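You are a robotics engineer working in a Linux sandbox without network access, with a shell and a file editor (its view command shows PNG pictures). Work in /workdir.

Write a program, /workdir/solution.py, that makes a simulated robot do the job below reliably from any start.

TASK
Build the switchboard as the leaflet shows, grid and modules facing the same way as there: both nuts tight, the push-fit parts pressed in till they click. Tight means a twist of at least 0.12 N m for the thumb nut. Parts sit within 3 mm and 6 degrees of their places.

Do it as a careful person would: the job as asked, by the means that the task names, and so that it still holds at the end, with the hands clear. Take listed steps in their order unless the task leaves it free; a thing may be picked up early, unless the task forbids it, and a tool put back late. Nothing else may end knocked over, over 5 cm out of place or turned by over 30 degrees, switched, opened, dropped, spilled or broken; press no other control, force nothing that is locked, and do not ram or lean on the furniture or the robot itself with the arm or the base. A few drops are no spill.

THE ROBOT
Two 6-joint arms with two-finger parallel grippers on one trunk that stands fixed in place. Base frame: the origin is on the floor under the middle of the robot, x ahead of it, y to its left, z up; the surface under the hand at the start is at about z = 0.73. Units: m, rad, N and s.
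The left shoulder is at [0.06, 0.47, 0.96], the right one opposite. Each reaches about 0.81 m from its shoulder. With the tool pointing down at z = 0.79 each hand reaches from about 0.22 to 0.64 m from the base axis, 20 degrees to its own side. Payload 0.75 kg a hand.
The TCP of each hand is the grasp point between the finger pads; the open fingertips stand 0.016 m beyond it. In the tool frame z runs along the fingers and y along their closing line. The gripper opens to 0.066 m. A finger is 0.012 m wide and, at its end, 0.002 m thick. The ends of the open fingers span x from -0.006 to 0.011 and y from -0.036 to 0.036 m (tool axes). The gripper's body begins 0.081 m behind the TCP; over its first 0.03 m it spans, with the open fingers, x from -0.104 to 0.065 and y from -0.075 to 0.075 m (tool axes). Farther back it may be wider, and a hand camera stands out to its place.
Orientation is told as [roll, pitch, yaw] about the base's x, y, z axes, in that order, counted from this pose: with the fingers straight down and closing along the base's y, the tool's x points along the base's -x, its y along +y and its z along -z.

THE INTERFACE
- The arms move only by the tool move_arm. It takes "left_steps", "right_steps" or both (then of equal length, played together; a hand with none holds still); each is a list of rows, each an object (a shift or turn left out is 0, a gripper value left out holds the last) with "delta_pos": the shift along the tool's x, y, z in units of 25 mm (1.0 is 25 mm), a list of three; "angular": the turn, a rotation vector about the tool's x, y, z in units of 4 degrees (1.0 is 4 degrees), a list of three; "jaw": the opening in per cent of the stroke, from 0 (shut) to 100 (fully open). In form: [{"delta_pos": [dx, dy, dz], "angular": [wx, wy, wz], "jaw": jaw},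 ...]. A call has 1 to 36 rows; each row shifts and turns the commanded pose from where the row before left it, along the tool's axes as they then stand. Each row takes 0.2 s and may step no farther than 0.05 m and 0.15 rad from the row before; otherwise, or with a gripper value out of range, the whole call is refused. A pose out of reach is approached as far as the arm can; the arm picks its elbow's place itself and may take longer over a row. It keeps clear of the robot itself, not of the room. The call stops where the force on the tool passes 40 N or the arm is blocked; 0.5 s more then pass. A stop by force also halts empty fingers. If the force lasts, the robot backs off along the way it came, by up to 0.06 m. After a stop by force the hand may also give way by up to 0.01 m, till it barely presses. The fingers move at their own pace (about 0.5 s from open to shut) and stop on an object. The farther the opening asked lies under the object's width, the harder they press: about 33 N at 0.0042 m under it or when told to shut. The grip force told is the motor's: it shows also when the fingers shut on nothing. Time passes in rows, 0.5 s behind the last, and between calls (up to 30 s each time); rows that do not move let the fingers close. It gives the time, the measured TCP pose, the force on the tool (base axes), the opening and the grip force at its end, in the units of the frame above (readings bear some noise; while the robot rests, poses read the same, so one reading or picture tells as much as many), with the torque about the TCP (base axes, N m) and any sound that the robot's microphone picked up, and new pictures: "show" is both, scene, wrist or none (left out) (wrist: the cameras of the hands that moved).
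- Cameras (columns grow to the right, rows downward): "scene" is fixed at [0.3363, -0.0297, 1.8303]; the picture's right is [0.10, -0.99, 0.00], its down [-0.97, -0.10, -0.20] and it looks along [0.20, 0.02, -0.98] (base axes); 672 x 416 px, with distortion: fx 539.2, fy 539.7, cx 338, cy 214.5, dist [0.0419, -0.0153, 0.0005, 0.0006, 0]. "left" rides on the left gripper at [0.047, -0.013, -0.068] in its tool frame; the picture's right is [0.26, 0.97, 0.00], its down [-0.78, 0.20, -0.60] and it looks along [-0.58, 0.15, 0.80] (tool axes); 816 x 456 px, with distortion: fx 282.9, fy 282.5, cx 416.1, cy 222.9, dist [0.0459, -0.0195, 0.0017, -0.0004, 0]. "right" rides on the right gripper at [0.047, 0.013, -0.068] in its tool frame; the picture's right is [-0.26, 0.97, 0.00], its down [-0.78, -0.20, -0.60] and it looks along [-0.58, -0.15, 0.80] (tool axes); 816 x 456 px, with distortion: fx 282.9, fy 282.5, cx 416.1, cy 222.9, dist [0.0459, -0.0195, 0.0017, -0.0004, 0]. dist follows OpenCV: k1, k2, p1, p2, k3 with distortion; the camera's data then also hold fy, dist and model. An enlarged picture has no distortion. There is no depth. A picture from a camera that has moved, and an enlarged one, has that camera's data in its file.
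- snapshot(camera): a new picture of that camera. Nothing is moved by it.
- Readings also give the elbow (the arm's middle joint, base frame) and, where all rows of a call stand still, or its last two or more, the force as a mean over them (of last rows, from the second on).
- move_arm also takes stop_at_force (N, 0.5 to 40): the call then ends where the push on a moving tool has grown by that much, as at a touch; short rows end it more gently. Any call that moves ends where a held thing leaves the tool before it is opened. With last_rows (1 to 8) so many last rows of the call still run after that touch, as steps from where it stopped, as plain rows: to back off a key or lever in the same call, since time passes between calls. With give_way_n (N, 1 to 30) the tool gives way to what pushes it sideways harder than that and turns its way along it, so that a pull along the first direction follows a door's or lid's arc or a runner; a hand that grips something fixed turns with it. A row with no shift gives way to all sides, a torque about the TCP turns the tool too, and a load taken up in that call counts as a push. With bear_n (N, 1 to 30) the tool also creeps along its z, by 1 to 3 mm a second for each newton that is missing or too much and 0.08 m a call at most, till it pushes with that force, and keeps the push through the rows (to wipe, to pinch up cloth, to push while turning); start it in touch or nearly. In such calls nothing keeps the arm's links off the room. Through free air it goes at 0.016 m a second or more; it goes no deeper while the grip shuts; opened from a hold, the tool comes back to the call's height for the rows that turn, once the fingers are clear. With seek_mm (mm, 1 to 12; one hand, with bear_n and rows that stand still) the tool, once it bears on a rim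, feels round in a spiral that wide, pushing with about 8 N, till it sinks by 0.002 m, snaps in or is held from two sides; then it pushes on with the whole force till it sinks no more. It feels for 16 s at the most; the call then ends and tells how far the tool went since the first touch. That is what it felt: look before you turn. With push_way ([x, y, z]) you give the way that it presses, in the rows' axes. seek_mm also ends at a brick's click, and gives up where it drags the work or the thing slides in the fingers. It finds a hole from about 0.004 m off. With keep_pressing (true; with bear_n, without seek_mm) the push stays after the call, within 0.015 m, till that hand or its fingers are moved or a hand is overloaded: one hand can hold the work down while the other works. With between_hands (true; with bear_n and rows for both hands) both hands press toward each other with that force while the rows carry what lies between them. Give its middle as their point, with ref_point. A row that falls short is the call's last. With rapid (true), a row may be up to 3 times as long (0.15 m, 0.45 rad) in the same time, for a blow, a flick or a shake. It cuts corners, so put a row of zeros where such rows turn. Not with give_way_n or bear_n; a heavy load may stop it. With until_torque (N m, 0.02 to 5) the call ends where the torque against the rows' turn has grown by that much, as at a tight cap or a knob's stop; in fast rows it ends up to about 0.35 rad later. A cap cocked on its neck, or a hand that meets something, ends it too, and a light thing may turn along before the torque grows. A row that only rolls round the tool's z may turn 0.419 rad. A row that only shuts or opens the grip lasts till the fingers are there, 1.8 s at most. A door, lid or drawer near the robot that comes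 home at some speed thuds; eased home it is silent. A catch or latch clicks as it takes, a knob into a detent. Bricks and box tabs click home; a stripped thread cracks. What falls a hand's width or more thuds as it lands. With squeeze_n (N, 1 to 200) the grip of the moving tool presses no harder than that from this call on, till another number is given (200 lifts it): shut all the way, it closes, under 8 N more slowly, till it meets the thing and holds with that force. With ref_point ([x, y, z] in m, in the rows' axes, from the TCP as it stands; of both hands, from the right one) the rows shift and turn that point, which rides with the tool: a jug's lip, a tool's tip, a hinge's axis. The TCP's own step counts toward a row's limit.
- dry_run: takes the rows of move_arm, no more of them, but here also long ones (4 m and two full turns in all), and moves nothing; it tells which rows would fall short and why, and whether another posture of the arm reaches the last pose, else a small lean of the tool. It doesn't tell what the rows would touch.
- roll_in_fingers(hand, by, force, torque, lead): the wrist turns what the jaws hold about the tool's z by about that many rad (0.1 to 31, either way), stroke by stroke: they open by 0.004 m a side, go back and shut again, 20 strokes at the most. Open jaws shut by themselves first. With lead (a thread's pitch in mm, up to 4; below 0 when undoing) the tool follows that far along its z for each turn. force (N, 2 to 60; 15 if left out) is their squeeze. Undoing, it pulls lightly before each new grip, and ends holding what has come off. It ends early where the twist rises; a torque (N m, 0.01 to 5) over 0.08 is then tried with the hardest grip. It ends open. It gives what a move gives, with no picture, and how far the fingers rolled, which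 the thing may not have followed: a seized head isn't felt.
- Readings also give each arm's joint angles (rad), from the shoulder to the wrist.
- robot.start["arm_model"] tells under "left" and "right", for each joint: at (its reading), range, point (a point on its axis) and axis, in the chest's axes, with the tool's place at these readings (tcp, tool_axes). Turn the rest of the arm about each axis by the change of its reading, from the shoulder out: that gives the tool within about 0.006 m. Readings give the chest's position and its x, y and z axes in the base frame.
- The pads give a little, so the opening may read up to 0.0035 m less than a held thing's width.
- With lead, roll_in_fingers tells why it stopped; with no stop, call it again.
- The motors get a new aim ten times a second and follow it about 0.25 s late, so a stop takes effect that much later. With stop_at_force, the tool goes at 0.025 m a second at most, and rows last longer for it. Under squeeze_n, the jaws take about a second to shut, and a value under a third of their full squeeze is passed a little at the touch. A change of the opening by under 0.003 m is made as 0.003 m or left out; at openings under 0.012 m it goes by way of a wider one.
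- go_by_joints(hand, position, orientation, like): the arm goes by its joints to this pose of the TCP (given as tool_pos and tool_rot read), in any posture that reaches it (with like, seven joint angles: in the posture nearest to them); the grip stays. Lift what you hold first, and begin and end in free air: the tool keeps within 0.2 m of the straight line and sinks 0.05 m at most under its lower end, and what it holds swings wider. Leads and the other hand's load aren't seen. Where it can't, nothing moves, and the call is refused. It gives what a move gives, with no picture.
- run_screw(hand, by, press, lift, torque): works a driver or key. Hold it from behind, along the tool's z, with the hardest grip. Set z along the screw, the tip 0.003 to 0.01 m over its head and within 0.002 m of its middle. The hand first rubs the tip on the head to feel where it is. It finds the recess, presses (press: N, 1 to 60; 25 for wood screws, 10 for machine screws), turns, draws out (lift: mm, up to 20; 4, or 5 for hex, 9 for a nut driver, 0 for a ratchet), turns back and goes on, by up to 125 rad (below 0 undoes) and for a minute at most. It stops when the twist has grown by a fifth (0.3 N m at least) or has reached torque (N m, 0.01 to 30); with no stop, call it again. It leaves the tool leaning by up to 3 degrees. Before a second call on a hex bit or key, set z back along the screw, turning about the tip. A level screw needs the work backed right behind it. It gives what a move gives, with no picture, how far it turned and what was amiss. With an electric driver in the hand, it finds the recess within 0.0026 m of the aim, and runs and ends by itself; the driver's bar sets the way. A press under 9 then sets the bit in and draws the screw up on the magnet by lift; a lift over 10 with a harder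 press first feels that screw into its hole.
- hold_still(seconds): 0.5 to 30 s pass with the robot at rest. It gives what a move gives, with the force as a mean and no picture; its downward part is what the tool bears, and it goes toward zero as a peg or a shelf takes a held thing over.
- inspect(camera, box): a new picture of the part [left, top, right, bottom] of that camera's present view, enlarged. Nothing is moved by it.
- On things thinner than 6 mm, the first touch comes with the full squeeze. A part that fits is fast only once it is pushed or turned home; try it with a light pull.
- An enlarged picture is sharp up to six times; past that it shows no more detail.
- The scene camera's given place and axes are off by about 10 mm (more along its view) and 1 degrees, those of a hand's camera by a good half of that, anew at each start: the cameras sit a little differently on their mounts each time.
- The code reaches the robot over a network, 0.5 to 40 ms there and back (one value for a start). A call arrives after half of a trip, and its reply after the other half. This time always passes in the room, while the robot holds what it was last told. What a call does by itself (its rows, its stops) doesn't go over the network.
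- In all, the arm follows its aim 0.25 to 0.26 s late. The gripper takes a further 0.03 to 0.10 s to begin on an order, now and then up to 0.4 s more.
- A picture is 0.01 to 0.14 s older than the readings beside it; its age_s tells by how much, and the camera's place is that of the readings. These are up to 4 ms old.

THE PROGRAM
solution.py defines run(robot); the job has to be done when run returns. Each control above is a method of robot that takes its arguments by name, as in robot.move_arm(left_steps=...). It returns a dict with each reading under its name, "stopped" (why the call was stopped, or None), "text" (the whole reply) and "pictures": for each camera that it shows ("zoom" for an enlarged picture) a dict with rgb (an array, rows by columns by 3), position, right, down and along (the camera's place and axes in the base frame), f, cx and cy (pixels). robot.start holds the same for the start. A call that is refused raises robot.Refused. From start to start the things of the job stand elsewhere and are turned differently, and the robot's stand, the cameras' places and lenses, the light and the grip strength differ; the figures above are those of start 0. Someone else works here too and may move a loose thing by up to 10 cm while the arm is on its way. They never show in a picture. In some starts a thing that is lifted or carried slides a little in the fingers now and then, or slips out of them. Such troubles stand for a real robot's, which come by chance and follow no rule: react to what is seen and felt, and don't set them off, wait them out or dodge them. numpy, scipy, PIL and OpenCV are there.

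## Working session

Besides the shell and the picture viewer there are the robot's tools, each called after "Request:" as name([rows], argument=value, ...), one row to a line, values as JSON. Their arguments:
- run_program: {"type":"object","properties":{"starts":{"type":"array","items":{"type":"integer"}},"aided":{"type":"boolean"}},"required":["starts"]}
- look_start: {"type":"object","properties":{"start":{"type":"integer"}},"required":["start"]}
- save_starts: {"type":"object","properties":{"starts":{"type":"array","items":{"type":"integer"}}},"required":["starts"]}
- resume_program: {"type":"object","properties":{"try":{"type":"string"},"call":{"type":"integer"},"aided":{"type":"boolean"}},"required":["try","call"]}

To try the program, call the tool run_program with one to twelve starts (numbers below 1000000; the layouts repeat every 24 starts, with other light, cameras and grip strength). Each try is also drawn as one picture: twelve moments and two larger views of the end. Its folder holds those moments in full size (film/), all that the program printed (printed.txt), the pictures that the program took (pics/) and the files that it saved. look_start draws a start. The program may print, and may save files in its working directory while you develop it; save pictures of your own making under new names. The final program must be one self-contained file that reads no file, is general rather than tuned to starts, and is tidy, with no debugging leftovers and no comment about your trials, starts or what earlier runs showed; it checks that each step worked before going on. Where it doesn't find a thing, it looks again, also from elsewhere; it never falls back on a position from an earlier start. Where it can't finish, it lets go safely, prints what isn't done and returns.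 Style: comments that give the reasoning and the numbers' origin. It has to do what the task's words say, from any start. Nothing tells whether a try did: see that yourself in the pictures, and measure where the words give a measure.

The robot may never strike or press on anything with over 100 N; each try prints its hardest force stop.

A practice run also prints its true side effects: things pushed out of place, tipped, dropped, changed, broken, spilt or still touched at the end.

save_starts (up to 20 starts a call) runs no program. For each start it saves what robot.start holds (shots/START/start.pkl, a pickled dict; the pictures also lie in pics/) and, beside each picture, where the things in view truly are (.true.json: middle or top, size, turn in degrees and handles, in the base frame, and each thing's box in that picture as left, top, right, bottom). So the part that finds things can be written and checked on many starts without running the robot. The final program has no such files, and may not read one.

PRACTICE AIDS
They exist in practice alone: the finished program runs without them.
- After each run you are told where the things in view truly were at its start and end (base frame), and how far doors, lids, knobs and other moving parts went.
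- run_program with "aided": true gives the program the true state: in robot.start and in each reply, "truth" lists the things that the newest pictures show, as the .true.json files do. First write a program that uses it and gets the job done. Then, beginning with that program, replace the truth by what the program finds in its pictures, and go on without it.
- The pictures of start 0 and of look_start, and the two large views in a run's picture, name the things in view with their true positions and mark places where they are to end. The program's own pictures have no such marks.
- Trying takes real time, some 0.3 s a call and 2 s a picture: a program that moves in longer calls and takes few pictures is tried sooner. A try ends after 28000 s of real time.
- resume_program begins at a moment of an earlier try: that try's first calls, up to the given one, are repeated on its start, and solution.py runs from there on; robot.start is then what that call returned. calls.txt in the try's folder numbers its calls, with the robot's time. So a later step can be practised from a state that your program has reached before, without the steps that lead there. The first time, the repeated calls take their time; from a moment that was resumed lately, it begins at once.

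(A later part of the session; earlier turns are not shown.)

View /workdir/runs/049_start95/film.png

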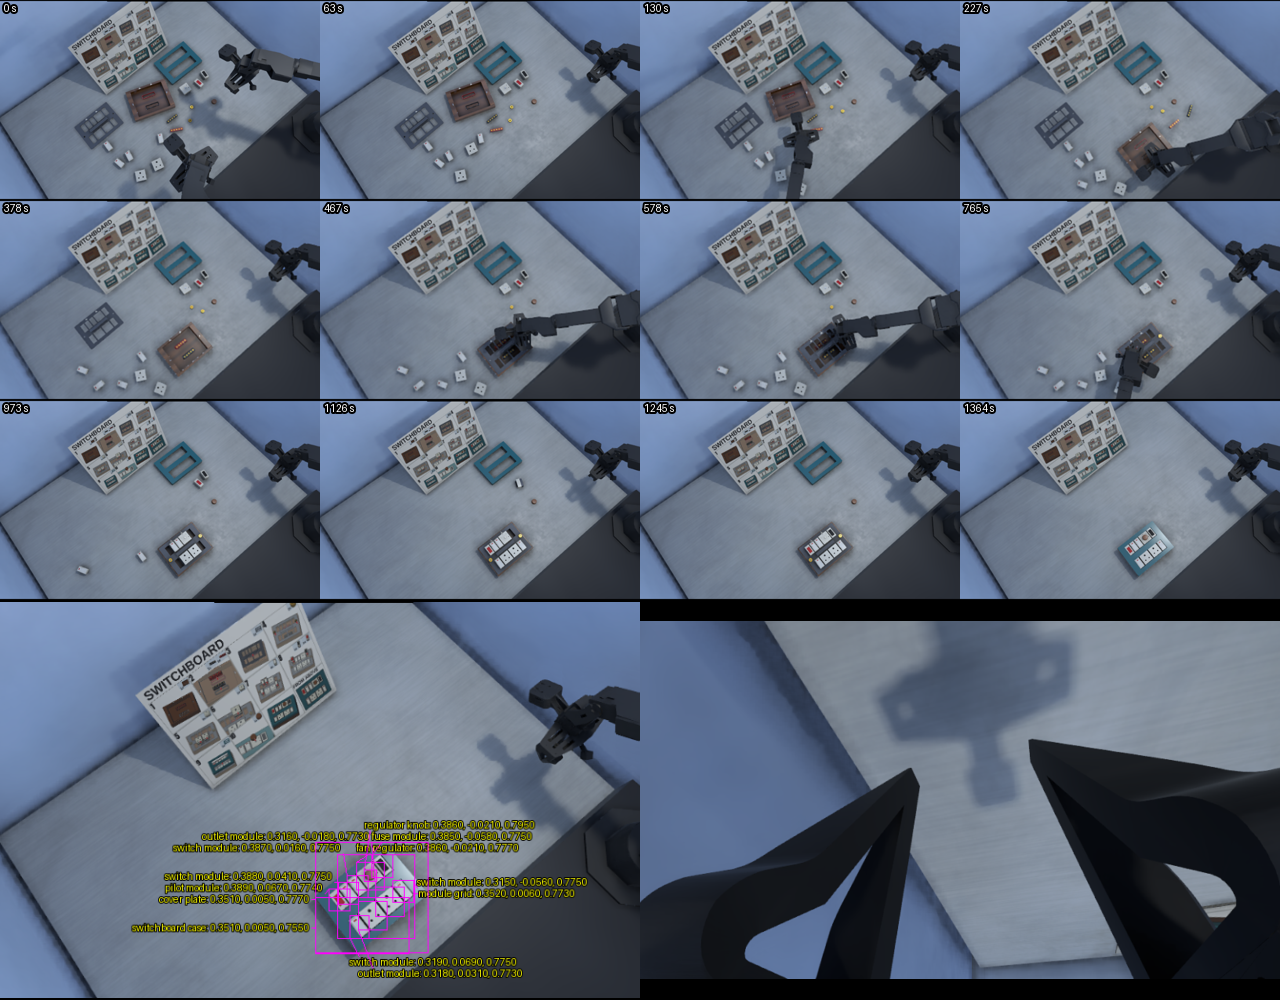

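```bash
cd /workdir && sed -n 1,420p solution.py
```

```text
"""Builds the switchboard in the leaflet's order: terminal bars, grid, thumb nuts, modules, cover, knob.

The sockets leave half a millimetre of play, while the arms' readings and the cameras' given places are off
by several. So the program keeps a chart of all poses and errors, and corrects it with every picture by
fitting models of the parts and the fingers to their edges. A held part is lined up with its socket in one
and the same picture, and pressed until its click is heard; a nut is turned until the wrist feels its torque.

Before each move the whole table is surveyed anew. What has been shifted or has slipped out of the fingers
is looked for, set upright and taken again.
"""
import collections
import functools
import itertools

import cv2
import numpy as np
from scipy.linalg import block_diag
from scipy.spatial import ConvexHull, cKDTree
from scipy.spatial.transform import Rotation

MM = 0.001
DEG = np.pi / 180
TABLE = 0.73  # height of the table top, from the task
UP = np.array([0.0, 0.0, 1.0])
AXES = np.kron(np.eye(3), [[1], [-1]]) + 0.0


# --------------------------------------------------------------------------------------
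# Poses are 4 x 4 matrices; a twist is (shift, rotation vector) about a named point.
# --------------------------------------------------------------------------------------

def turn(vector):
    return cv2.Rodrigues(np.asarray(vector, float))[0]


def turn_of(R):
    return Rotation.from_matrix(R[:3, :3]).as_rotvec()


def rx(a):
    c, s = np.cos(a), np.sin(a)
    return np.array([[1.0, 0, 0], [0, c, -s], [0, s, c]])


def ry(a):
    c, s = np.cos(a), np.sin(a)
    return np.array([[c, 0, s], [0, 1.0, 0], [-s, 0, c]])


def rz(a):
    c, s = np.cos(a), np.sin(a)
    return np.array([[c, -s, 0], [s, c, 0], [0, 0, 1.0]])


def pose(p=(0, 0, 0), R=None):
    T = np.eye(4)
    T[:3, 3] = p
    if R is not None:
        T[:3, :3] = R
    return T


def inv(T):
    return pose(-T[:3, :3].T @ T[:3, 3], T[:3, :3].T)


def apply(T, points):
    return np.asarray(points, float) @ T[:3, :3].T + T[:3, 3]


def raised(T, dz):
    return pose(UP * dz) @ T


def twist_pose(twist, about):
    R = turn(twist[3:])
    return pose(about + twist[:3] - R @ about, R)


def twist_of(D, about):
    return np.r_[apply(D, about) - about, turn_of(D)]


def yaw_of(T):
    return np.arctan2(T[1, 0] - T[0, 1], T[0, 0] + T[1, 1])


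def tilt_of(T):
    return np.arccos(np.clip(T[2, 2], -1, 1))


def wrap(angle, period=2 * np.pi):
    return (angle + period / 2) % period - period / 2


def norm(v):
    return np.linalg.norm(v, axis=-1)


def unit(v):
    return v / np.maximum(norm(v), 1e-12)[..., None]


def spread_of(mm, degrees):
    """A twist's standard deviations, each given for all three axes or axis by axis."""
    return np.r_[np.ones(3) * mm * MM, np.ones(3) * degrees * DEG]


def lattice(low, high, pace):
    return np.array(list(itertools.product(*[np.linspace(a, b, int(np.ceil((b - a) / pace)) + 1) for a, b in zip(low, high)])))


def flat(T):
    """The pose of a part that stands on the table under T."""
    return pose((T[0, 3], T[1, 3], TABLE), rz(yaw_of(T)))


def stands(T):
    return tilt_of(T) < 3 * DEG and T[2, 3] < TABLE + 2 * MM


def on_table(mm, degrees):
    return spread_of((mm, mm, 0.05), (0.05, 0.05, degrees))


# --------------------------------------------------------------------------------------
# Shapes: unions of convex solids that can be ray-cast and whose edges can be looked for.
# --------------------------------------------------------------------------------------

class Solid:
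    """A convex solid. `lines` are its straight edges, `rings` its round ones."""

    def __init__(self, corners, colour, lines=(), rings=()):
        self.corners = np.array(corners, float) * MM
        self.planes = np.unique(ConvexHull(self.corners).equations.round(7), axis=0)
        self.colour = colour
        self.lines = np.array(lines, float).reshape(-1, 2, 3) * MM
        self.rings = np.array(rings, float).reshape(-1, 4) * MM


def prism(outline, z0, z1, colour):
    top = [(x, y, z1) for x, y in outline]
    return Solid(top + [(x, y, z0) for x, y in outline], colour, list(zip(top, top[1:] + top[:1])))


def box(x, y, wide, deep, z0, z1, colour, bevel=0.0, corner=0.0):
    """A rounded edge shows 0.29 of its radius inside of both its faces."""
    def ring(z, inset):
        return [(x + a * (wide / 2 - inset), y + b * (deep / 2 - inset), z)
                for a, b in ((-1, -1), (1, -1), (1, 1), (-1, 1))]
    cut = 0.29 * bevel
    lines = list(zip(ring(z0, 0.29 * corner), ring(z1, 0.29 * corner)))
    for level in ring(z0 + cut, cut), ring(z1 - cut, cut):
        lines += zip(level, level[1:] + level[:1])
    return Solid(ring(z0, 0) + ring(z1, 0), colour, lines)


def cylinder(x, y, across, z0, z1, colour, bevel=0.0, taper=0.0):
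    angles = np.arange(16) * np.pi / 8
    r0, r1, cut = across / 2, (across - taper) / 2, 0.29 * bevel
    corners = [(x + r * np.cos(a), y + r * np.sin(a), z) for a in angles for z, r in ((z0, r0), (z1, r1))]
    rings = [(x, y, z1 - cut, r1 - cut)] + ([(x, y, z0 + cut, r0 - cut)] if z1 - z0 > 0.5 else [])
    solid = Solid(corners, colour, rings=rings)
    solid.barrel = np.array([x, y, z0 + bevel, z1 - bevel, r0, r1]) * MM
    return solid


class Shape:
    def __init__(self, solids, spacing):
        self.solids = solids
        self.planes = np.vstack([s.planes for s in solids])
        self.first = np.cumsum([0] + [len(s.planes) for s in solids])[:-1]
        self.owner = np.repeat(np.arange(len(solids)), [len(s.planes) for s in solids])
        self.colours = np.array([s.colour for s in solids], float)
        corners = np.vstack([s.corners for s in solids])
        self.low, self.high = corners.min(0), corners.max(0)
        self.middle = (self.low + self.high) / 2
        self.radius = norm(corners - self.middle).max()
        self.hull = corners[ConvexHull(corners).vertices]
        self.spacing = spacing * MM
        self.barrels = [s.barrel for s in solids if len(s.rings) == 2 and s.barrel[3] - s.barrel[2] > 3 * MM]
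        points, ways = [np.zeros((0, 3))], [np.zeros((0, 3))]
        for solid in solids:
            for a, b in solid.lines:
                length = norm(b - a)
                if length > 2.6 * MM:
                    n = max(2, round(length / self.spacing + 0.01))
                    rim = min(0.25, 1.0 * MM / length)  # corners are rounded: keep off them
                    share = rim + (1 - 2 * rim) * (np.arange(n) + 0.5) / n
                    points.append(a + np.outer(share, b - a))
                    ways.append(np.tile((b - a) / length, (n, 1)))
            for x, y, z, r in solid.rings:
                n = max(8, round(2 * np.pi * r / min(self.spacing, 2 * MM)))
                c, s = np.cos(np.arange(n) * 2 * np.pi / n), np.sin(np.arange(n) * 2 * np.pi / n)
                points.append(np.c_[x + r * c, y + r * s, np.full(n, z)])
                ways.append(np.c_[-s, c, np.zeros(n)])
        self.points, self.ways = np.vstack(points), np.vstack(ways)

    def edges(self, eye):
        """Edge points with their directions; a cylinder's outline depends on the eye."""
        points, ways = [self.points], [self.ways]
        for x, y, z0, z1, r0, r1 in self.barrels:
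            away = eye[:2] - (x, y)
            spread = np.arccos(min(1.0, r0 / max(norm(away), 1e-9)))
            n = max(2, round((z1 - z0) / min(self.spacing, 2 * MM)))
            z, r = np.linspace((z0, r0), (z1, r1), 2 * n + 1)[1::2].T
            for a in np.arctan2(away[1], away[0]) + np.array([-spread, spread]):
                points.append(np.c_[x + r * np.cos(a), y + r * np.sin(a), z])
                ways.append(np.tile(UP, (n, 1)))
        return np.vstack(points), np.vstack(ways)

    def cast(self, eye, rays):
        """Distance, colour and normal where each ray first meets the shape."""
        slope = rays @ self.planes[:, :3].T
        slope[np.abs(slope) < 1e-9] = 1e-9
        t = -(self.planes[:, :3] @ eye + self.planes[:, 3]) / slope
        entries = np.where(slope < 0, t, -np.inf)
        enter = np.maximum.reduceat(entries, self.first, axis=1)
        leave = np.minimum.reduceat(np.where(slope > 0, t, np.inf), self.first, axis=1)
        enter[(enter > leave) | (enter < 0)] = np.inf
        solid = enter.argmin(1)
        face = np.where(self.owner == solid[:, None], entries, -np.inf).argmax(1)
        return enter.min(1), self.colours[solid], self.planes[face, :3]

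    def lying(self, up):
        """The pose in which the shape lies on the origin with this direction of its own pointing up."""
        R = ry(-np.arctan2(np.hypot(*up[:2]), up[2])) @ rz(-np.arctan2(up[1], up[0]))
        return pose(-np.r_[R[:2] @ self.middle, (self.hull @ R[2]).min()], R)

    def distance(self, points):
        """How far each point is outside the shape at least; below 0 inside."""
        beyond = points @ self.planes[:, :3].T + self.planes[:, 3]
        return np.maximum.reduceat(beyond, self.first, axis=1).min(1)


def room(points, bodies):
    """The least distance from the points to the bodies, up to 20 mm."""
    least = 20 * MM
    for shape, T in bodies:
        near = points[norm(points - apply(T, shape.middle)) < shape.radius + least]
        if len(near):
            least = min(least, shape.distance(apply(inv(T), near)).min())
    return least


# --------------------------------------------------------------------------------------
# The parts, measured in enlarged pictures (mm). Each stands on z = 0, and +y is the way
# that is up in the leaflet: where the triangles, the earth pin and the red marks point.
# --------------------------------------------------------------------------------------

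# Colours as the cameras give them in middling light; only their ratios matter.
TABLE_GREY, WHITE, DARK, BLACK = (128, 138, 151), (178, 186, 196), (64, 70, 85), (38, 42, 49)
RED, BRASS, WOOD, BROWN = (158, 52, 62), (180, 150, 60), (100, 78, 76), (115, 85, 75)
SLATE, TEAL, STEEL = (62, 70, 88), (47, 96, 120), (160, 170, 195)
# Other looks of some: the wood as it mirrors nothing, glossy things as they mirror a lamp, the table in a shadow.
LOOKS = [(WOOD, (48, 32, 20)), (WOOD, (190, 180, 190)), (BROWN, (140, 120, 115)), (DARK, (96, 104, 120)),
         (TABLE_GREY, (80, 92, 112))]

RIM, PLATE, STUD = 36, 4, 86  # the case's height, the grid's thickness, a stud's distance from the middle
LARGE, BARS = ("case", "grid", "cover"), ("red bar", "black bar")
WIDE, ROUND = ("outlet", "regulator"), ("nut", "knob")
TWO_WAY = (*BARS, "pilot", "fuse", "cover")  # these look the same both ways round
FACING = rz(-90 * DEG)  # as in the leaflet, seen from the robot
# The leaflet's modules in its order, with the middles of their windows in the grid.
WINDOWS = [("outlet", -24.67, -35), ("outlet", 24.67, -35), ("regulator", 25.75, 35),
           ("switch", -37, 35), ("switch", -11.25, 35), ("switch", -62.75, -35), ("switch", 62.75, -35),
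           ("pilot", -62.75, 35), ("fuse", 62.75, 35)]
MODULES = {kind for kind, _, _ in WINDOWS}
# The leaflet's steps: each part with its seat in the case's frame.
STEPS = [(kind, pose(np.array(place) * MM)) for kind, *place in [
    ("red bar", 0, 28, 10), ("black bar", 0, -28, 10), ("grid", 0, 0, RIM),
    ("nut", STUD, 0, RIM + PLATE), ("nut", -STUD, 0, RIM + PLATE), *[(*window, 28) for window in WINDOWS],
    ("cover", 0, 0, RIM), ("knob", 25.75, 35, 58)]]


def triangles(y, z):
    return [prism([(x - 6.4, y), (x + 6.4, y), (x, y + 8.4)], z, z + 0.2, WHITE) for x in (-30, 30)]


def case_shape():
    solids = [box(0, 0, 204, 152, 0, 10, WOOD)] + triangles(66.7, RIM)
    for side, colour in (1, RED), (-1, BLACK):
        solids += [box(side * 91, 0, 22, 152, 0, RIM, WOOD, 0.5, 0.5), box(0, side * 71, 160, 10, 0, RIM, WOOD, 0.5, 0.5),
                   cylinder(side * STUD, 0, 4.5, RIM, 51, STEEL)]
        for wall in -1, 1:
            solids += [box(wall * 32.25, side * 28, 2.5, 14, 10, 16.5, colour),
                       box(0, side * 28 + wall * 8.25, 62, 2.5, 10, 16.5, colour)]
    return Shape(solids, 4)


def grid_shape():
    solids = [box(0, 0, 194.5, 28, 0, PLATE, SLATE), box(0, 0, 100, 14, PLATE, 14, SLATE, 0.8, 0.8)] + triangles(60, PLATE)
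    for side in -1, 1:
        ends = sorted([-97.25, 97.25] + [x + way * (21.5 if kind in WIDE else 10.25)
                                         for kind, x, y in WINDOWS for way in (-1, 1) if y * side > 0])
        solids += [box((a + b) / 2, side * 35, b - a, 42, 0, PLATE, SLATE) for a, b in zip(ends[::2], ends[1::2])]
        solids += [box(0, side * 63.5, 194.5, 15, 0, PLATE, SLATE),
                   cylinder(side * STUD, 0, 6.6, PLATE - 0.1, PLATE + 0.05, BLACK)]
    return Shape(solids, 4)


def cover_shape():
    strips, skirt = [box(0, 0, 150, 24.4, 20, 22, TEAL)], []
    for side in -1, 1:
        strips += [box(0, side * 66.3, 150, 17, 20, 22, TEAL), box(side * 87.9, 0, 25.8, 149.6, 20, 22, TEAL, 0, 3)]
        skirt += [box(side * 99.55, 0, 2.5, 149.6, 0, 20, TEAL, 0, 3), box(0, side * 73.55, 196.6, 2.5, 0, 20, TEAL)]
    # The shadows under the strips are darker than the cover, so they count as part of it.
    shadows = [Solid(strip.corners / MM * (1, 1, 0.01), BLACK) for strip in strips]
    return Shape(strips + skirt + shadows, 4)


def bar_shape(colour):
    return Shape([box(0, 0, 60, 12, 0, 15.3, colour, 0.5, 0.5)]
                 + [cylinder(12 * k, 0, 5.5, 15.3, 16.5, BRASS, 0.4) for k in range(-2, 3)], 2)


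def knob_shape():
    cap = Solid([rz(k * np.pi / 8) @ (r, 0, z) for k in range(16) for r, z in ((11.8, 12.6), (10, 14))], BROWN)
    # The glossy side mirrors the table, so it looks as bright as the top and only the outline is of use.
    side = cylinder(0, 0, 24.9, 0, 12.6, (150, 115, 100), 0.3, taper=1.3)
    return Shape([cap, side, cylinder(0, 0, 8, -0.05, 0.05, (60, 45, 35))], 1.5)


def module_shape(wide, *marks):
    return Shape([box(0, 0, wide, 44.2, 12, 30, WHITE, 0.5, 1.5), box(0, 0, wide - 3.2, 41.2, 0, 12, DARK, 0.5, 1), *marks], 2)


def dot(x, y, across):
    return cylinder(x, y, across, 30, 30.1, BLACK)


@functools.lru_cache(maxsize=64)
def finger_shape(gap):
    """The two fingers in the tool's frame; only their outlines near the tips are looked for."""
    solids = []
    for side in -1, 1:
        def section(z, low, high, inner, outer):
            return [(x, side * (gap / MM / 2 + y), z) for x, y in ((low, inner), (high, inner), (high, outer), (low, outer))]
        tip, waist = section(16.1, -1.15, 8.77, 0.05, 2.02), section(-30, -17.34, 18.19, 4.42, 21.53)
        solids.append(Solid(tip + waist, BLACK, list(zip(tip, waist))[:3] + [tip[:2]]))
        solids.append(Solid(waist + section(-44, -22, 22, 4.4, 28) + section(-70, -22, 30, 4.4, 34), BLACK))
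    return Shape(solids, 1.5)


SHAPES = {
    "case": case_shape(),
    "grid": grid_shape(),
    "cover": cover_shape(),
    "red bar": bar_shape((140, 60, 68)),
    "black bar": bar_shape((52, 57, 68)),
    "nut": Shape([cylinder(0, 0, 15.8, 0, 10.85, BRASS, 0.6)]
                 + [cylinder(0, 0, 7.1, z - 0.05, z + 0.05, (70, 58, 25)) for z in (0, 10.85)], 1.2),
    "knob": knob_shape(),
    "outlet": module_shape(45, dot(0, 11.1, 7.5), dot(-9.5, -7.9, 5.5), dot(9.5, -7.9, 5.5)),
    "regulator": module_shape(45, cylinder(0, 0, 6, 30, 38, (135, 148, 175), 0.8),
                              *[dot(17.5 * np.sin(k * 55 * DEG), 17.5 * np.cos(k * 55 * DEG), 2.1 + 0.4 * k)
                                for k in range(-2, 3)]),
    "switch": module_shape(22.8, box(0, 13.7, 8, 3.9, 33.9, 34.3, RED),
                           Solid([(8.5 * a, 18 * b, z) for a in (-1, 1) for b in (-1, 1)
                                  for z in (30, 32.2 + 1.6 * b)], WHITE)),
    "pilot": module_shape(22.8, box(0, 0, 13.4, 25.7, 30, 32, RED, 0.5)),
    "fuse": module_shape(22.8, box(0, 0, 13.6, 30, 30, 33, BLACK, 0.5)),
}


# --------------------------------------------------------------------------------------
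# Seeing: a body is a (shape, pose) pair; its edges are looked for where it should be.
# --------------------------------------------------------------------------------------

class Picture:
    def __init__(self, data):
        self.rgb = data["rgb"].astype(np.float32)
        self.size = np.array(self.rgb.shape[1::-1])
        self.f = np.array([data["f"], data.get("fy", data["f"])])
        self.centre = np.array([data["cx"], data["cy"]])
        self.dist = np.array(data.get("dist", np.zeros(5)), float)
        axes = np.array([data["right"], data["down"], data["along"]]).T
        self.T = pose(data["position"], Rotation.from_matrix(axes).as_matrix())
        self.blurs = {}

    @property
    def eye(self):
        return self.T[:3, 3]

    def project(self, points):
        local = (points - self.eye) @ self.T[:3, :3]
        # The lens polynomial folds back far outside the picture, so it is cut off there.
        x, y = np.moveaxis(local[..., :2] / np.maximum(local[..., 2:], 1e-4), -1, 0)
        k1, k2, p1, p2 = self.dist[:4]
        r2 = np.minimum(x * x + y * y, 3.2)
        grow = 1 + k1 * r2 + k2 * r2 * r2
        cx, cy = np.clip(x, -2, 2), np.clip(y, -2, 2)
        return np.stack([x * grow + 2 * p1 * cx * cy + p2 * (r2 + 2 * cx * cx),
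                         y * grow + p1 * (r2 + 2 * cy * cy) + 2 * p2 * cx * cy], -1) * self.f + self.centre

    def rays(self, pixels):
        bent = ((np.asarray(pixels, float) - self.centre) / self.f).reshape(-1, 1, 2)
        straight = cv2.undistortPoints(bent, np.eye(3), self.dist).reshape(-1, 2)
        return unit(np.c_[straight, np.ones(len(straight))]) @ self.T[:3, :3].T

    def inside(self, pixels, margin=2):
        return ((pixels > margin) & (pixels < self.size - 1 - margin)).all(-1)

    def scale(self, point):
        """Metres to a pixel at this point."""
        return max((point - self.eye) @ self.T[:3, 2], 0.02) / self.f[0]

    def blurred(self, sigma):
        sigma = 2 ** (round(2 * np.log2(sigma)) / 2)
        if sigma not in self.blurs:
            self.blurs[sigma] = cv2.GaussianBlur(self.rgb, (0, 0), sigma)
        return self.blurs[sigma]

    def sample(self, pixels, sigma=0.7):
        """The colours at a table (rows, columns, 2) of pixel places."""
        return cv2.remap(self.blurred(sigma), pixels.astype(np.float32), None, cv2.INTER_LINEAR,
                         borderMode=cv2.BORDER_REPLICATE)


def cast(eye, rays, bodies):
```

```bash
cd /workdir && sed -n 420,850p solution.py
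```

```text
def cast(eye, rays, bodies):
    """Distance, paint, brightness and index of the body (-1: the table) along each ray."""
    depth = np.where(rays[:, 2] < -0.01, (TABLE - eye[2]) / np.minimum(rays[:, 2], -0.01), 10.0)
    # The table is put 3 mm low so that it cannot swallow a flat part whose pose is a bit off.
    depth += 3 * MM
    colour = np.tile(np.array(TABLE_GREY, float), (len(rays), 1))
    light, which = np.ones(len(rays)), np.full(len(rays), -1)
    for i, (shape, T) in enumerate(bodies):
        to = apply(T, shape.middle) - eye
        near = np.flatnonzero(to @ to - np.maximum(rays @ to, 0) ** 2 < shape.radius ** 2)
        if len(near):
            t, own, normal = shape.cast(apply(inv(T), eye), rays[near] @ T[:3, :3])
            hit = t < depth[near]
            # The light comes from above: upright faces have about 0.65 of a top's brightness.
            light[near[hit]] = 0.65 + 0.35 * (normal[hit] @ T[2, :3])
            depth[near[hit]], colour[near[hit]], which[near[hit]] = t[hit], own[hit], i
    return depth, colour, light, which


def looks_of(paint, light):
    """The colours that these paints can have in this light, the usual ones first."""
    paints = [paint] + [np.where((paint == plain).all(-1, keepdims=True), other, paint) for plain, other in LOOKS]
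    return np.array(paints) * light[..., None]


def contrast(a, b):
    return (b - a) / ((a + b) / 2 + 15)


class Edges:
    """The edge points of a body that should show in a picture, with the step in colour at each."""

    def __init__(self, picture, shape, T, others=()):
        self.picture, self.about = picture, apply(T, shape.middle)
        eye = picture.eye
        points, ways = shape.edges(apply(inv(T), eye))
        points, ways = apply(T, points), ways @ T[:3, :3].T
        across = np.cross(unit(points - eye), ways)
        seen = picture.inside(picture.project(points), 4) & (norm(across) > 0.3)
        points, ways, across = points[seen], ways[seen], unit(across[seen])
        far = norm(points - eye)
        step = np.maximum(0.5 * MM, 1.2 * far / picture.f[0])
        targets = np.vstack([points + k * across * step[:, None] for k in (-1, 1, 0)])
        depth, paint, light, which = (a.reshape(3, len(points), *a.shape[1:])
                                      for a in cast(eye, unit(targets - eye), [(shape, T), *others]))
        own = which[:2] == 0
        shown = (depth[2] > far - 1.5 * MM) & own.any(0) & (own | (depth[:2] > far - 4 * MM)).all(0)
        jumps = np.array([contrast(*look[:2]) for look in looks_of(paint, light)])
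        keep = shown & (norm(jumps[0]) > 0.28)
        self.points, self.ways, size = points[keep], ways[keep], np.maximum(norm(jumps[:, keep]), 0.28)
        # Times the whole step in colour that is expected, these give 1.
        self.hues = jumps[:, keep] / (size * np.minimum(size, 1.0))[..., None]
        # Where a thing meets the table or a finger, shadows blur the edge, so those edges count little.
        foot = (which[:2] < 0).any(0) & (points[:, 2] < TABLE + 1.5 * MM) | (~own & (paint[:2] == BLACK).all(-1)).any(0)
        # Two faces of one paint differ by the light alone: in a shadow hardly, or the other way round.
        self.crease = norm(contrast(*paint[:2]))[keep] < 0.28
        self.weight = np.where(foot[keep], 0.25, np.where(self.crease, 0.6, 1.0))

    def __len__(self):
        return len(self.points)

    def placed(self, twist):
        """Points, pixels and the edges' normals in the picture, with the body moved by a twist."""
        D = twist_pose(twist, self.about)
        points = apply(D, self.points)
        pixels, ahead = self.picture.project(np.stack([points, points + self.ways @ D[:3, :3].T * 1e-4]))
        along = unit(ahead - pixels)
        return points, pixels, np.c_[-along[:, 1], along[:, 0]]

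    def slopes(self, points, pixels, normals):
        """Pixels along each normal for a unit of each part of a twist."""
        shift = ((self.picture.project(points + np.eye(3)[:, None] * 1e-5) - pixels) * normals).sum(2).T * 1e5
        return np.c_[shift, np.cross(points - self.about, shift)]

    def measure(self, twist, reach):
        """For each point: its slopes, how many pixels off the edge is, and how clear it is (0 to 1)."""
        points, pixels, normals = self.placed(twist)
        pace = max(0.5, reach / 10)
        offsets = np.arange(-round(reach / pace) - 2, round(reach / pace) + 3) * pace
        line = pixels[:, None] + offsets[:, None] * normals[:, None]
        side = normals[:, None, ::-1] * (1.5, -1.5)
        profile = sum(self.picture.sample(line + k * side, max(0.7, 0.7 * pace)) for k in (-1, 0, 1)) / 3
        rise = (profile[:, 4:] - profile[:, :-4]) / (profile.mean(1, keepdims=True) + 15)
        response = np.einsum("nkc,hnc->hnk", rise, self.hues).max(0)
        response = np.where(self.crease[:, None], np.maximum(response, -0.6 * response), response)
        offsets = offsets[3:-3]
        peak = (response[:, 1:-1] >= response[:, :-2]) & (response[:, 1:-1] > response[:, 2:])
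        liking = np.minimum(response[:, 1:-1], 0.6) * np.exp(-(offsets / reach) ** 2)
        best = np.where(peak, liking, -9).argmax(1)
        rows = np.arange(len(best))
        a, b, c = (response[rows, best + k] for k in range(3))
        fine = np.clip(0.5 * (a - c) / np.minimum(a - 2 * b + c, -1e-6), -0.5, 0.5)
        clear = np.clip((b - 0.05) / 0.15, 0, 1) * peak[rows, best] * self.picture.inside(pixels)
        return self.slopes(points, pixels, normals), offsets[best] + fine * pace, clear

    def facing(self):
        """How much each edge point tells about each of six directions in the picture."""
        angles = np.arange(6) * np.pi / 6
        return (self.placed(np.zeros(6))[2] @ [np.cos(angles), np.sin(angles)]) ** 4

    def score(self, clear, miss):
        """The share of edges that agree. Long edges agree even if slid along, so the worst direction counts too."""
        agree = clear * np.exp(-0.5 * (miss / 2.5) ** 2)
        due = np.where(self.crease, np.maximum(clear, 0.3 * self.weight), self.weight)
        overall = agree.sum() / due.sum()
        return np.sqrt(overall * ((agree @ self.facing + 5 * overall) / (due @ self.facing + 5)).min())


class Fit:
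    """A twist for each set of edges that lays it onto its picture, and the share of it that agrees."""

    def __init__(self, sets, spread, coarse=False):
        """`spread` is the joint covariance of the twists before looking."""
        reaches, twists = [], np.zeros((len(sets), 6))
        for i, edges in enumerate(sets):
            J = edges.slopes(*edges.placed(np.zeros(6)))
            own = spread[6 * i:6 * i + 6, 6 * i:6 * i + 6]
            reach = 2.5 * np.sqrt(((J @ own) * J).sum(1).mean())
            radius = 1.6 * reach * edges.picture.scale(edges.about)
            # From far off, single edge points would take the wrong edges: slide the whole outline first.
            if coarse and reach > 8 and radius > 12 * MM:
                step = 3 * MM / norm(edges.points - edges.about).max()
                n = min(8, round(2.5 * np.sqrt(own[5, 5]) / step))
                _, D = slide(edges, min(radius, 0.11), np.arange(-n, n + 1) * step)[0]
                twists[i], reach = twist_of(D, edges.about), max(8, min(reach / 6, 20))
            reaches.append(np.clip(reach, 3.0, 40.0))
        last = 0
        while last < 2:
            last += max(reaches) <= 3.0
            found = []
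            for edges, twist, reach in zip(sets, twists, reaches):
                J, off, clear = edges.measure(twist, reach)
                # Edges are found to 0.4 pixels, and the shapes are true to 0.12 mm.
                noise = np.maximum(np.hypot(0.4, 0.12 * MM * norm(J[:, :3])), reach / 8)
                found.append((J / noise[:, None], (off + J @ twist) / noise, clear * edges.weight))
            for width in 6, 4, 3, 2, 2:
                infos, pulls, self.scores = [], [], []
                for edges, twist, (J, off, clear) in zip(sets, twists, found):
                    miss = off - J @ twist
                    # Neighbouring points err together: about six count as one measurement.
                    weight = clear / (1 + (miss / width) ** 2) ** 2 / 6
                    info, pull = J.T @ (J * weight[:, None]), J.T @ (weight * off)
                    # Shading shifts all edges of a body alike, by about a fifth of a pixel.
                    floor = np.r_[[0.2 * edges.picture.scale(edges.about)] * 3, [0.05 * DEG] * 3] ** 2
                    soften = np.linalg.inv(np.eye(6) + info * floor)
                    infos.append(soften @ info)
                    pulls.append(soften @ pull)
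                    self.scores.append(edges.score(clear, miss))
                info = block_diag(*infos)
                solved = np.linalg.solve(np.eye(len(info)) + info @ spread, np.c_[np.concatenate(pulls), info])
                self.pull, self.gain = solved[:, 0], solved[:, 1:]
                twists = (spread @ self.pull).reshape(-1, 6)
            reaches = [max(0.6 * reach, 3.0) for reach in reaches]
        self.motions = [twist_pose(twist, edges.about) for twist, edges in zip(twists, sets)]


def slide(edges, radius, turns=(0.0,), keep=1):
    """Coarse search: the best motions along the table (within `radius`, by these turns) with their scores."""
    picture, about = edges.picture, edges.about
    if len(edges) < 6:
        return []
    pace = max(1.0, max(1.2 * MM, radius / 14) / picture.scale(about))
    pick = np.arange(0, len(edges), 1 + len(edges) // 160)
    middle = picture.project(about)
    span = int(np.ceil(radius / picture.scale(about) / pace))
    placed = [edges.placed(np.r_[0, 0, 0, 0, 0, a])[1:] for a in turns]
    extent = min(max(np.abs(p[pick] - middle).max() for p, _ in placed), 2 * picture.size.max())
    half = int(extent / pace) + span + 3
    mesh = middle + pace * np.stack(np.meshgrid(*[np.arange(-half, half + 1)] * 2), -1)
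    patch = np.log(picture.sample(mesh, 0.7 * pace) + 15)
    slope = np.concatenate(np.gradient(patch, axis=(1, 0)), 2) * picture.inside(mesh)[..., None]
    slope = slope.reshape(-1, 6)
    shifts = np.array([s for s in itertools.product(range(-span, span + 1), repeat=2) if np.hypot(*s) <= span + 0.5])
    hues = np.unique(edges.hues[:, pick], axis=0)
    weight = edges.weight[pick] / edges.weight[pick].sum()
    stride = np.array([1, 2 * half + 1])
    scores = []
    for pixels, normals in placed:
        cells = np.clip(np.round((pixels[pick] - middle) / pace).astype(int) + half, span, 2 * half - span)
        wanted = (normals[pick, :, None] * hues[:, :, None]).reshape(len(hues), -1, 6).astype(np.float32)
        response = np.einsum("nkc,hnc->hnk", slope[(cells @ stride)[:, None] + shifts @ stride], wanted).max(0)
        scores.append(weight @ np.clip(response / 0.22, -0.5, 1))
    scores, found = np.array(scores), []
    for _ in range(keep):
        i, j = np.unravel_index(scores.argmax(), scores.shape)
        ray = picture.rays(middle + pace * shifts[j])[0]
        there = picture.eye + ray * (about[2] - picture.eye[2]) / min(ray[2], -0.05)
        found.append((float(scores[i, j]), twist_pose(np.r_[there - about, 0, 0, turns[i]], about)))
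        scores[np.ix_(np.abs(wrap(np.array(turns) - turns[i])) < 25 * DEG, norm(shifts - shifts[j]) < 2.5)] = -1
    return found


def settle(picture, shape, T, spreads, others=()):
    """Fits one body from a rough pose, once for each spread: its score and its pose."""
    score = 0.0
    for spread in spreads:
        edges = Edges(picture, shape, T, others)
        if len(edges) < 10:
            return 0.0, T
        fit = Fit([edges], np.diag(spread ** 2))
        score, T = fit.scores[0], fit.motions[0] @ T
    return score, T


# --------------------------------------------------------------------------------------
# Searching: colour suggests places, the outline confirms one, the markings tell which
# part it is and which way it faces.
# --------------------------------------------------------------------------------------

Guess = collections.namedtuple("Guess", "merit score share T")
CELL = 4 * MM
# The table between the robot's stand, the leaflet and the two walls.
FIELD = np.stack(np.meshgrid(np.arange(0.18, 0.82, CELL), np.arange(-0.6, 0.6, CELL), indexing="ij"), -1)
# Parts that have the same outline, and the turns (degrees) that leave it as it is.
LOOKALIKES = [(WIDE, (0, 90, 180, 270)), (("switch", "pilot", "fuse"), (0, 180)), (BARS, (0,)),
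              (("case",), (0, 180)), (("grid",), (0, 180))]


def tone(colour):
    """Colours on a scale where light only adds a constant; gloss and shade count less than hue."""
    level = np.log(np.asarray(colour, float) + 15)
    return level - 0.6 * level.mean(-1, keepdims=True)


def likely_places(picture, shape, bodies, count, side=UP):
    """Points over the table where a patch has the size and colour of the shape's side and is none of the bodies."""
    top = lattice(0.6 * shape.low * (1, 1, 0), 0.6 * shape.high * (1, 1, 0), shape.radius / 20)
    depth, paint = shape.cast(UP, unit(top - UP))[0], shape.cast(side, unit(top - side))[1]
    hit = np.isfinite(depth)
    wanted = np.median(tone(paint[hit]), axis=0) - tone(TABLE_GREY)
    points = np.dstack([FIELD, np.full(FIELD.shape[:2], TABLE + 1 - np.median(depth[hit]))])
    pixels = picture.project(points)
    rays = unit(points - picture.eye).reshape(-1, 3)
    free = picture.inside(pixels) & (cast(picture.eye, rays, bodies)[3] < 0).reshape(FIELD.shape[:2])
    free = cv2.erode(free.astype(np.uint8), np.ones((3, 3))) > 0
    if free.sum() < 500:
        return []
    tones = tone(picture.sample(pixels))
    # The table is the smooth surface that most of the cells follow.
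    x, y = np.moveaxis(FIELD - (0.5, 0), -1, 0)
    terms = np.dstack([x ** i * y ** j for i in range(3) for j in range(3)])
    A, b = terms[free][::5], tones[free][::5]
    off = b - np.percentile(b, 60, axis=0)
    for width in 0.2, 0.15, 0.1, 0.07:
        weight = 1 / (1 + (norm(off)[:, None] / width) ** 2)
        table = np.linalg.lstsq(A * weight, b * weight, rcond=None)[0]
        off = b - A @ table
    tones -= terms @ table
    share = tones @ wanted / (wanted @ wanted)
    liking = np.clip(np.minimum(share, 1) - norm(tones - share[..., None] * wanted) / norm(wanted), 0, 1) * free
    size = shape.radius / 2.5 / CELL
    liking = cv2.GaussianBlur(liking, (0, 0), size) - cv2.GaussianBlur(liking, (0, 0), 3 * size)
    peaks = (liking >= cv2.dilate(liking, np.ones((7, 7)))) & (liking > 0.02)
    return points[peaks][np.argsort(-liking[peaks])[:count]]


def changes(picture, earlier):
    """How much each pixel differs from an earlier picture, from 0 (by grain alone) to 1."""
    change = tone(picture.blurred(1)) - tone(earlier.blurred(1))
    return np.clip((norm(change - np.median(change, axis=(0, 1))) - 0.04) / 0.1, 0, 1)


def changed_places(picture, change, shape, bodies, near, count):
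    """Points on table and bodies round `near` where a patch of the shape's size has changed."""
    change = cv2.GaussianBlur(change, (0, 0), shape.radius / 2.5 / picture.scale(near))
    rows, columns = np.nonzero((change >= cv2.dilate(change, np.ones((9, 9)))) & (change > 0.1))
    if not len(rows):
        return []
    rays = picture.rays(np.c_[columns, rows])
    points = picture.eye + rays * cast(picture.eye, rays, bodies)[0][:, None]
    return points[np.argsort(-change[rows, columns] / (1 + (norm(points - near) / 0.15) ** 2))[:count]]


def outline_near(picture, kind, place, others):
    """The best fit of a part that stands on the table near this place: its score and its pose."""
    shape, found = SHAPES[kind], []
    radius = min(10 * MM + 0.7 * shape.radius, 55 * MM)
    # Which edges show depends on the turn, so they are worked out anew every 30 degrees.
    for yaw in [0] if kind in ROUND else range(-165, 0, 30):
        T = pose((*place[:2], TABLE), rz(yaw * DEG))
        turns = [0.0] if kind in ROUND else np.arange(-12.5, 15, 5) * DEG
        found += [(score, D @ T) for score, D in slide(Edges(picture, shape, T, others), radius, turns, 2)]
    found = sorted(found, key=lambda f: -f[0])[:3]
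    spreads = [on_table(1.5 + 0.03 * shape.radius / MM, 2), on_table(1, 1)]
    return max([settle(picture, shape, T, spreads, others) for score, T in found if score > 0.15] + [(0.0, None)],
               key=lambda f: f[0])


def likeness(picture, bodies, others):
    """For each of some rival bodies: the share that it explains of the colours in and round them all."""
    shape, T = bodies[0]
    outline = picture.project(np.vstack([apply(T, shape.hull) for shape, T in bodies]))
    pace = min(shape.radius / 30, 2 * MM) / picture.scale(T[:3, 3])
    low, high = np.maximum(outline.min(0) - 6 * pace, 0), np.minimum(outline.max(0) + 6 * pace, picture.size - 1)
    if (high - low).min() < 12 * pace:
        return np.zeros(len(bodies))
    pixels = np.stack(np.meshgrid(*[np.arange(a, b, pace) for a, b in zip(low, high)]), -1)
    rays = picture.rays(pixels)
    casts = [cast(picture.eye, rays, [body, *others]) for body in bodies]
    which = np.array([hit[3] for hit in casts]).reshape(-1, *pixels.shape[:2])
    near = (cv2.dilate((which == 0).any(0).astype(np.uint8), np.ones((9, 9))) > 0) & (which <= 0).any(0)
    if (which[0] == 0).sum() < max(100, 0.5 * (cast(picture.eye, rays, bodies[:1])[3] == 0).sum()):
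        return np.zeros(len(bodies))
    blur = max(1.0, 0.9 / pace)
    seen, shares = tone(picture.sample(pixels, max(0.5, 0.9 * pace)))[near], []
    for _, paint, light, _ in [cast(picture.eye, rays, others), *casts]:
        looks = [tone(cv2.GaussianBlur(look.reshape(*near.shape, 3), (0, 0), blur))[near] for look in looks_of(paint, light)]
        shares.append(max(1 - (seen - look).var(0).sum() / (seen.var(0).sum() + look.var(0).sum()) for look in looks))
    # What the other things explain without any of the rivals does not count.
    without = max(0.0, shares[0])
    return (np.array(shares[1:]) - without) / (1 - without)


def convincing(score, share):
    """True parts score 0.65 and more and have a likeness of 0.55 and more; false ones up to 0.6 and 0.4."""
    return score > 0.52 and share > 0.35 and score + share > 1.15


def identify(picture, kind, T, others, alone=False):
    """The kind (or this one alone) and facing that suit an outline best: edge score, likeness, kind and pose."""
    kinds, turns = next((group for group in LOOKALIKES if kind in group[0]), ((kind,), (0,)))
    options = [(other, T @ pose(R=rz(angle * DEG))) for other in ([kind] if alone else kinds) for angle in turns
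               if not (angle and other in TWO_WAY)]
    bodies = [(SHAPES[other], turned) for other, turned in options]
    scores = np.array([settle(picture, *body, [spread_of(4, 1)], others)[0] for body in bodies])
    shares = likeness(picture, bodies, others)
    best = (scores + shares).argmax()
    return scores[best], shares[best], *options[best]


class Relief:
    """The heights of the table and the bodies round a place, for finding where a fallen shape comes to rest."""

    def __init__(self, shape, place, bodies):
        self.shape, self.bodies, self.middle, self.pace = shape, bodies, place[:2], (1.5 * shape.radius + 0.05) / 100
        eye, cells = np.r_[self.middle, TABLE + 50], lattice((-100, -100), (100, 100), 1) * self.pace
        rays = unit(np.c_[cells, np.full(len(cells), -50)])
        self.heights = np.maximum(TABLE, eye[2] + rays[:, 2] * cast(eye, rays, bodies)[0]).reshape(201, 201)

    def lodged(self, T, eye, play=2 * MM):
        """The pose slid along the line of sight until the shape rests; its sides may cut into bodies by `play`."""
        own = np.vstack([self.shape.hull, self.shape.points])
        points, middle = apply(T, own - play * np.sign(own - self.shape.middle)), apply(T, self.shape.middle)
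        points[:, 2], ray = apply(T, own)[:, 2], unit(middle - eye)
        ahead = min(cast(eye, ray[None], self.bodies)[0][0] - norm(middle - eye), (TABLE - points[:, 2].min()) / ray[2])
        shifts = np.outer(ahead - np.arange(80) * MM, ray)
        points = points + shifts[:, None]
        cells = np.clip(np.round((points[..., :2] - self.middle) / self.pace).astype(int) + 100, 0, 200)
        clear = (points[..., 2] > self.heights[cells[..., 0], cells[..., 1]] - 0.5 * MM).all(1)
        return pose(shifts[clear.argmax()]) @ T


def judged(picture, shape, fits, others):
    """Guesses for rival fits; their merit counts the colours twice, for edges favour the pose that shows fewest."""
    shares = likeness(picture, [(shape, T) for _, T in fits], others) if fits else []
    return [Guess(score + 2 * share, score, share, T) for (score, T), share in zip(fits, shares)]


def tumbled_near(picture, kind, place, bodies, hiding, seats):
    """Guesses for a part that lies anyhow and on anything near this place, or has dropped into one of its seats."""
    shape, others = SHAPES[kind], bodies + hiding
    fits = [settle(picture, shape, raised(T, 3 * MM), [spread_of(1.5, 1)] * 2, others)
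            for T in seats if norm((place - T[:3, 3])[:2]) < shape.radius]
    lodged = functools.partial(Relief(shape, place, bodies).lodged, eye=picture.eye)

    def propped(T):
        return room(apply(T, shape.points), bodies) < 1.5 * MM

    def starts(ups, count):
        """The most promising poses with one of these directions up."""
        found = []
        for up in ups:
            # A nut is the same both ways up; the wide plates can only come to lie a little aslant.
            if kind in ROUND and (up[1] or up[0] < 0) or up[2] < (0.1 if kind in LARGE else 0 if kind == "nut" else -1):
                continue
            rest = shape.lying(np.multiply(up, (1, 1, 6 if kind in LARGE else 1)))
            for yaw in [0] if kind in ROUND and not up[0] else range(0, 360, 30):
                R = rz(yaw * DEG) @ rest[:3, :3]
                T = lodged(pose(place - R @ shape.middle, R))
                slid = slide(Edges(picture, shape, T, others), 8 * MM + 0.5 * shape.radius, np.array([-10, 0, 10]) * DEG)
                found += [(score, lodged(D @ T)) for score, D in slid if score > 0.15]
        return [T for _, T in sorted(found, key=lambda f: -f[0])[:count]]

    def try_aslant(T):
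        for degrees in 12, 5:
            T = lodged(settle(picture, shape, T, [spread_of(degrees / 4, degrees)], others)[1])
        if propped(T):
            # With three more ways to move, a wrong pose fits better too, so it has to win by a margin.
            score, T = settle(picture, shape, T, [spread_of(1, 2)], others)
            fits.append((score - 0.12, T))

    # Upside down, the regulator leans on its shaft by 22 degrees, a switch on its rocker by 6.
    overturned = {"regulator": 0.4 * AXES[:4], "switch": 0.1 * AXES[2:3]}.get(kind, 0 * AXES[:1]) - UP
    for T in itertools.chain(*[starts([up], 4) for up in [*AXES[:5], *overturned]]):
        # Once it is lined up, it may sink in between the things that it lay on.
        level = lodged(settle(picture, shape, T, [on_table(3, 5)], others)[1])
        score, level = settle(picture, shape, level, [on_table(1, 1)], others)
        if stands(level) and score > 0.3:
            score, _, _, level = identify(picture, kind, level, others, alone=True)
        fits.append((score, level))
        if propped(T):
            try_aslant(T)
    if any(own.distance(apply(inv(T), [place])) < 1.5 * shape.radius for own, T in bodies):
        for T in starts([up for up in itertools.product((-1, 0, 1), repeat=3) if np.abs(up).sum() > 1], 12):
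            try_aslant(T)
    # A part that is cut off by the picture's edge would fit in many ways.
    fits = [fit for fit in fits if picture.inside(picture.project(apply(fit[1], shape.points))).mean() > 0.85]
    return judged(picture, shape, sorted(fits, key=lambda fit: -fit[0])[:12], others)


# --------------------------------------------------------------------------------------
# The chart: one Kalman filter over the parts' poses and the errors of arms and cameras.
# Every picture improves all of them, so the motors' readings come to give the true pose.
# --------------------------------------------------------------------------------------

AGREES = 0.47  # a body in its true pose scores 0.6 to 0.9, one that is 9 mm off 0.1 to 0.4


class Frame:
    """An uncertain pose that rides on a parent (None: the table); errors are in its own axes."""

    def __init__(self, chart, parent, T, spread, shape=None):
        self.chart, self.shape = chart, shape
        self.slot = slice(len(chart.P), len(chart.P) + 6)
        chart.frames.append(self)
        chart.P = np.pad(chart.P, (0, 6))
        self.put(parent, T, spread)

    def put(self, parent, T, spread):
        """Forgets what was known of the frame and sets it at T."""
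```

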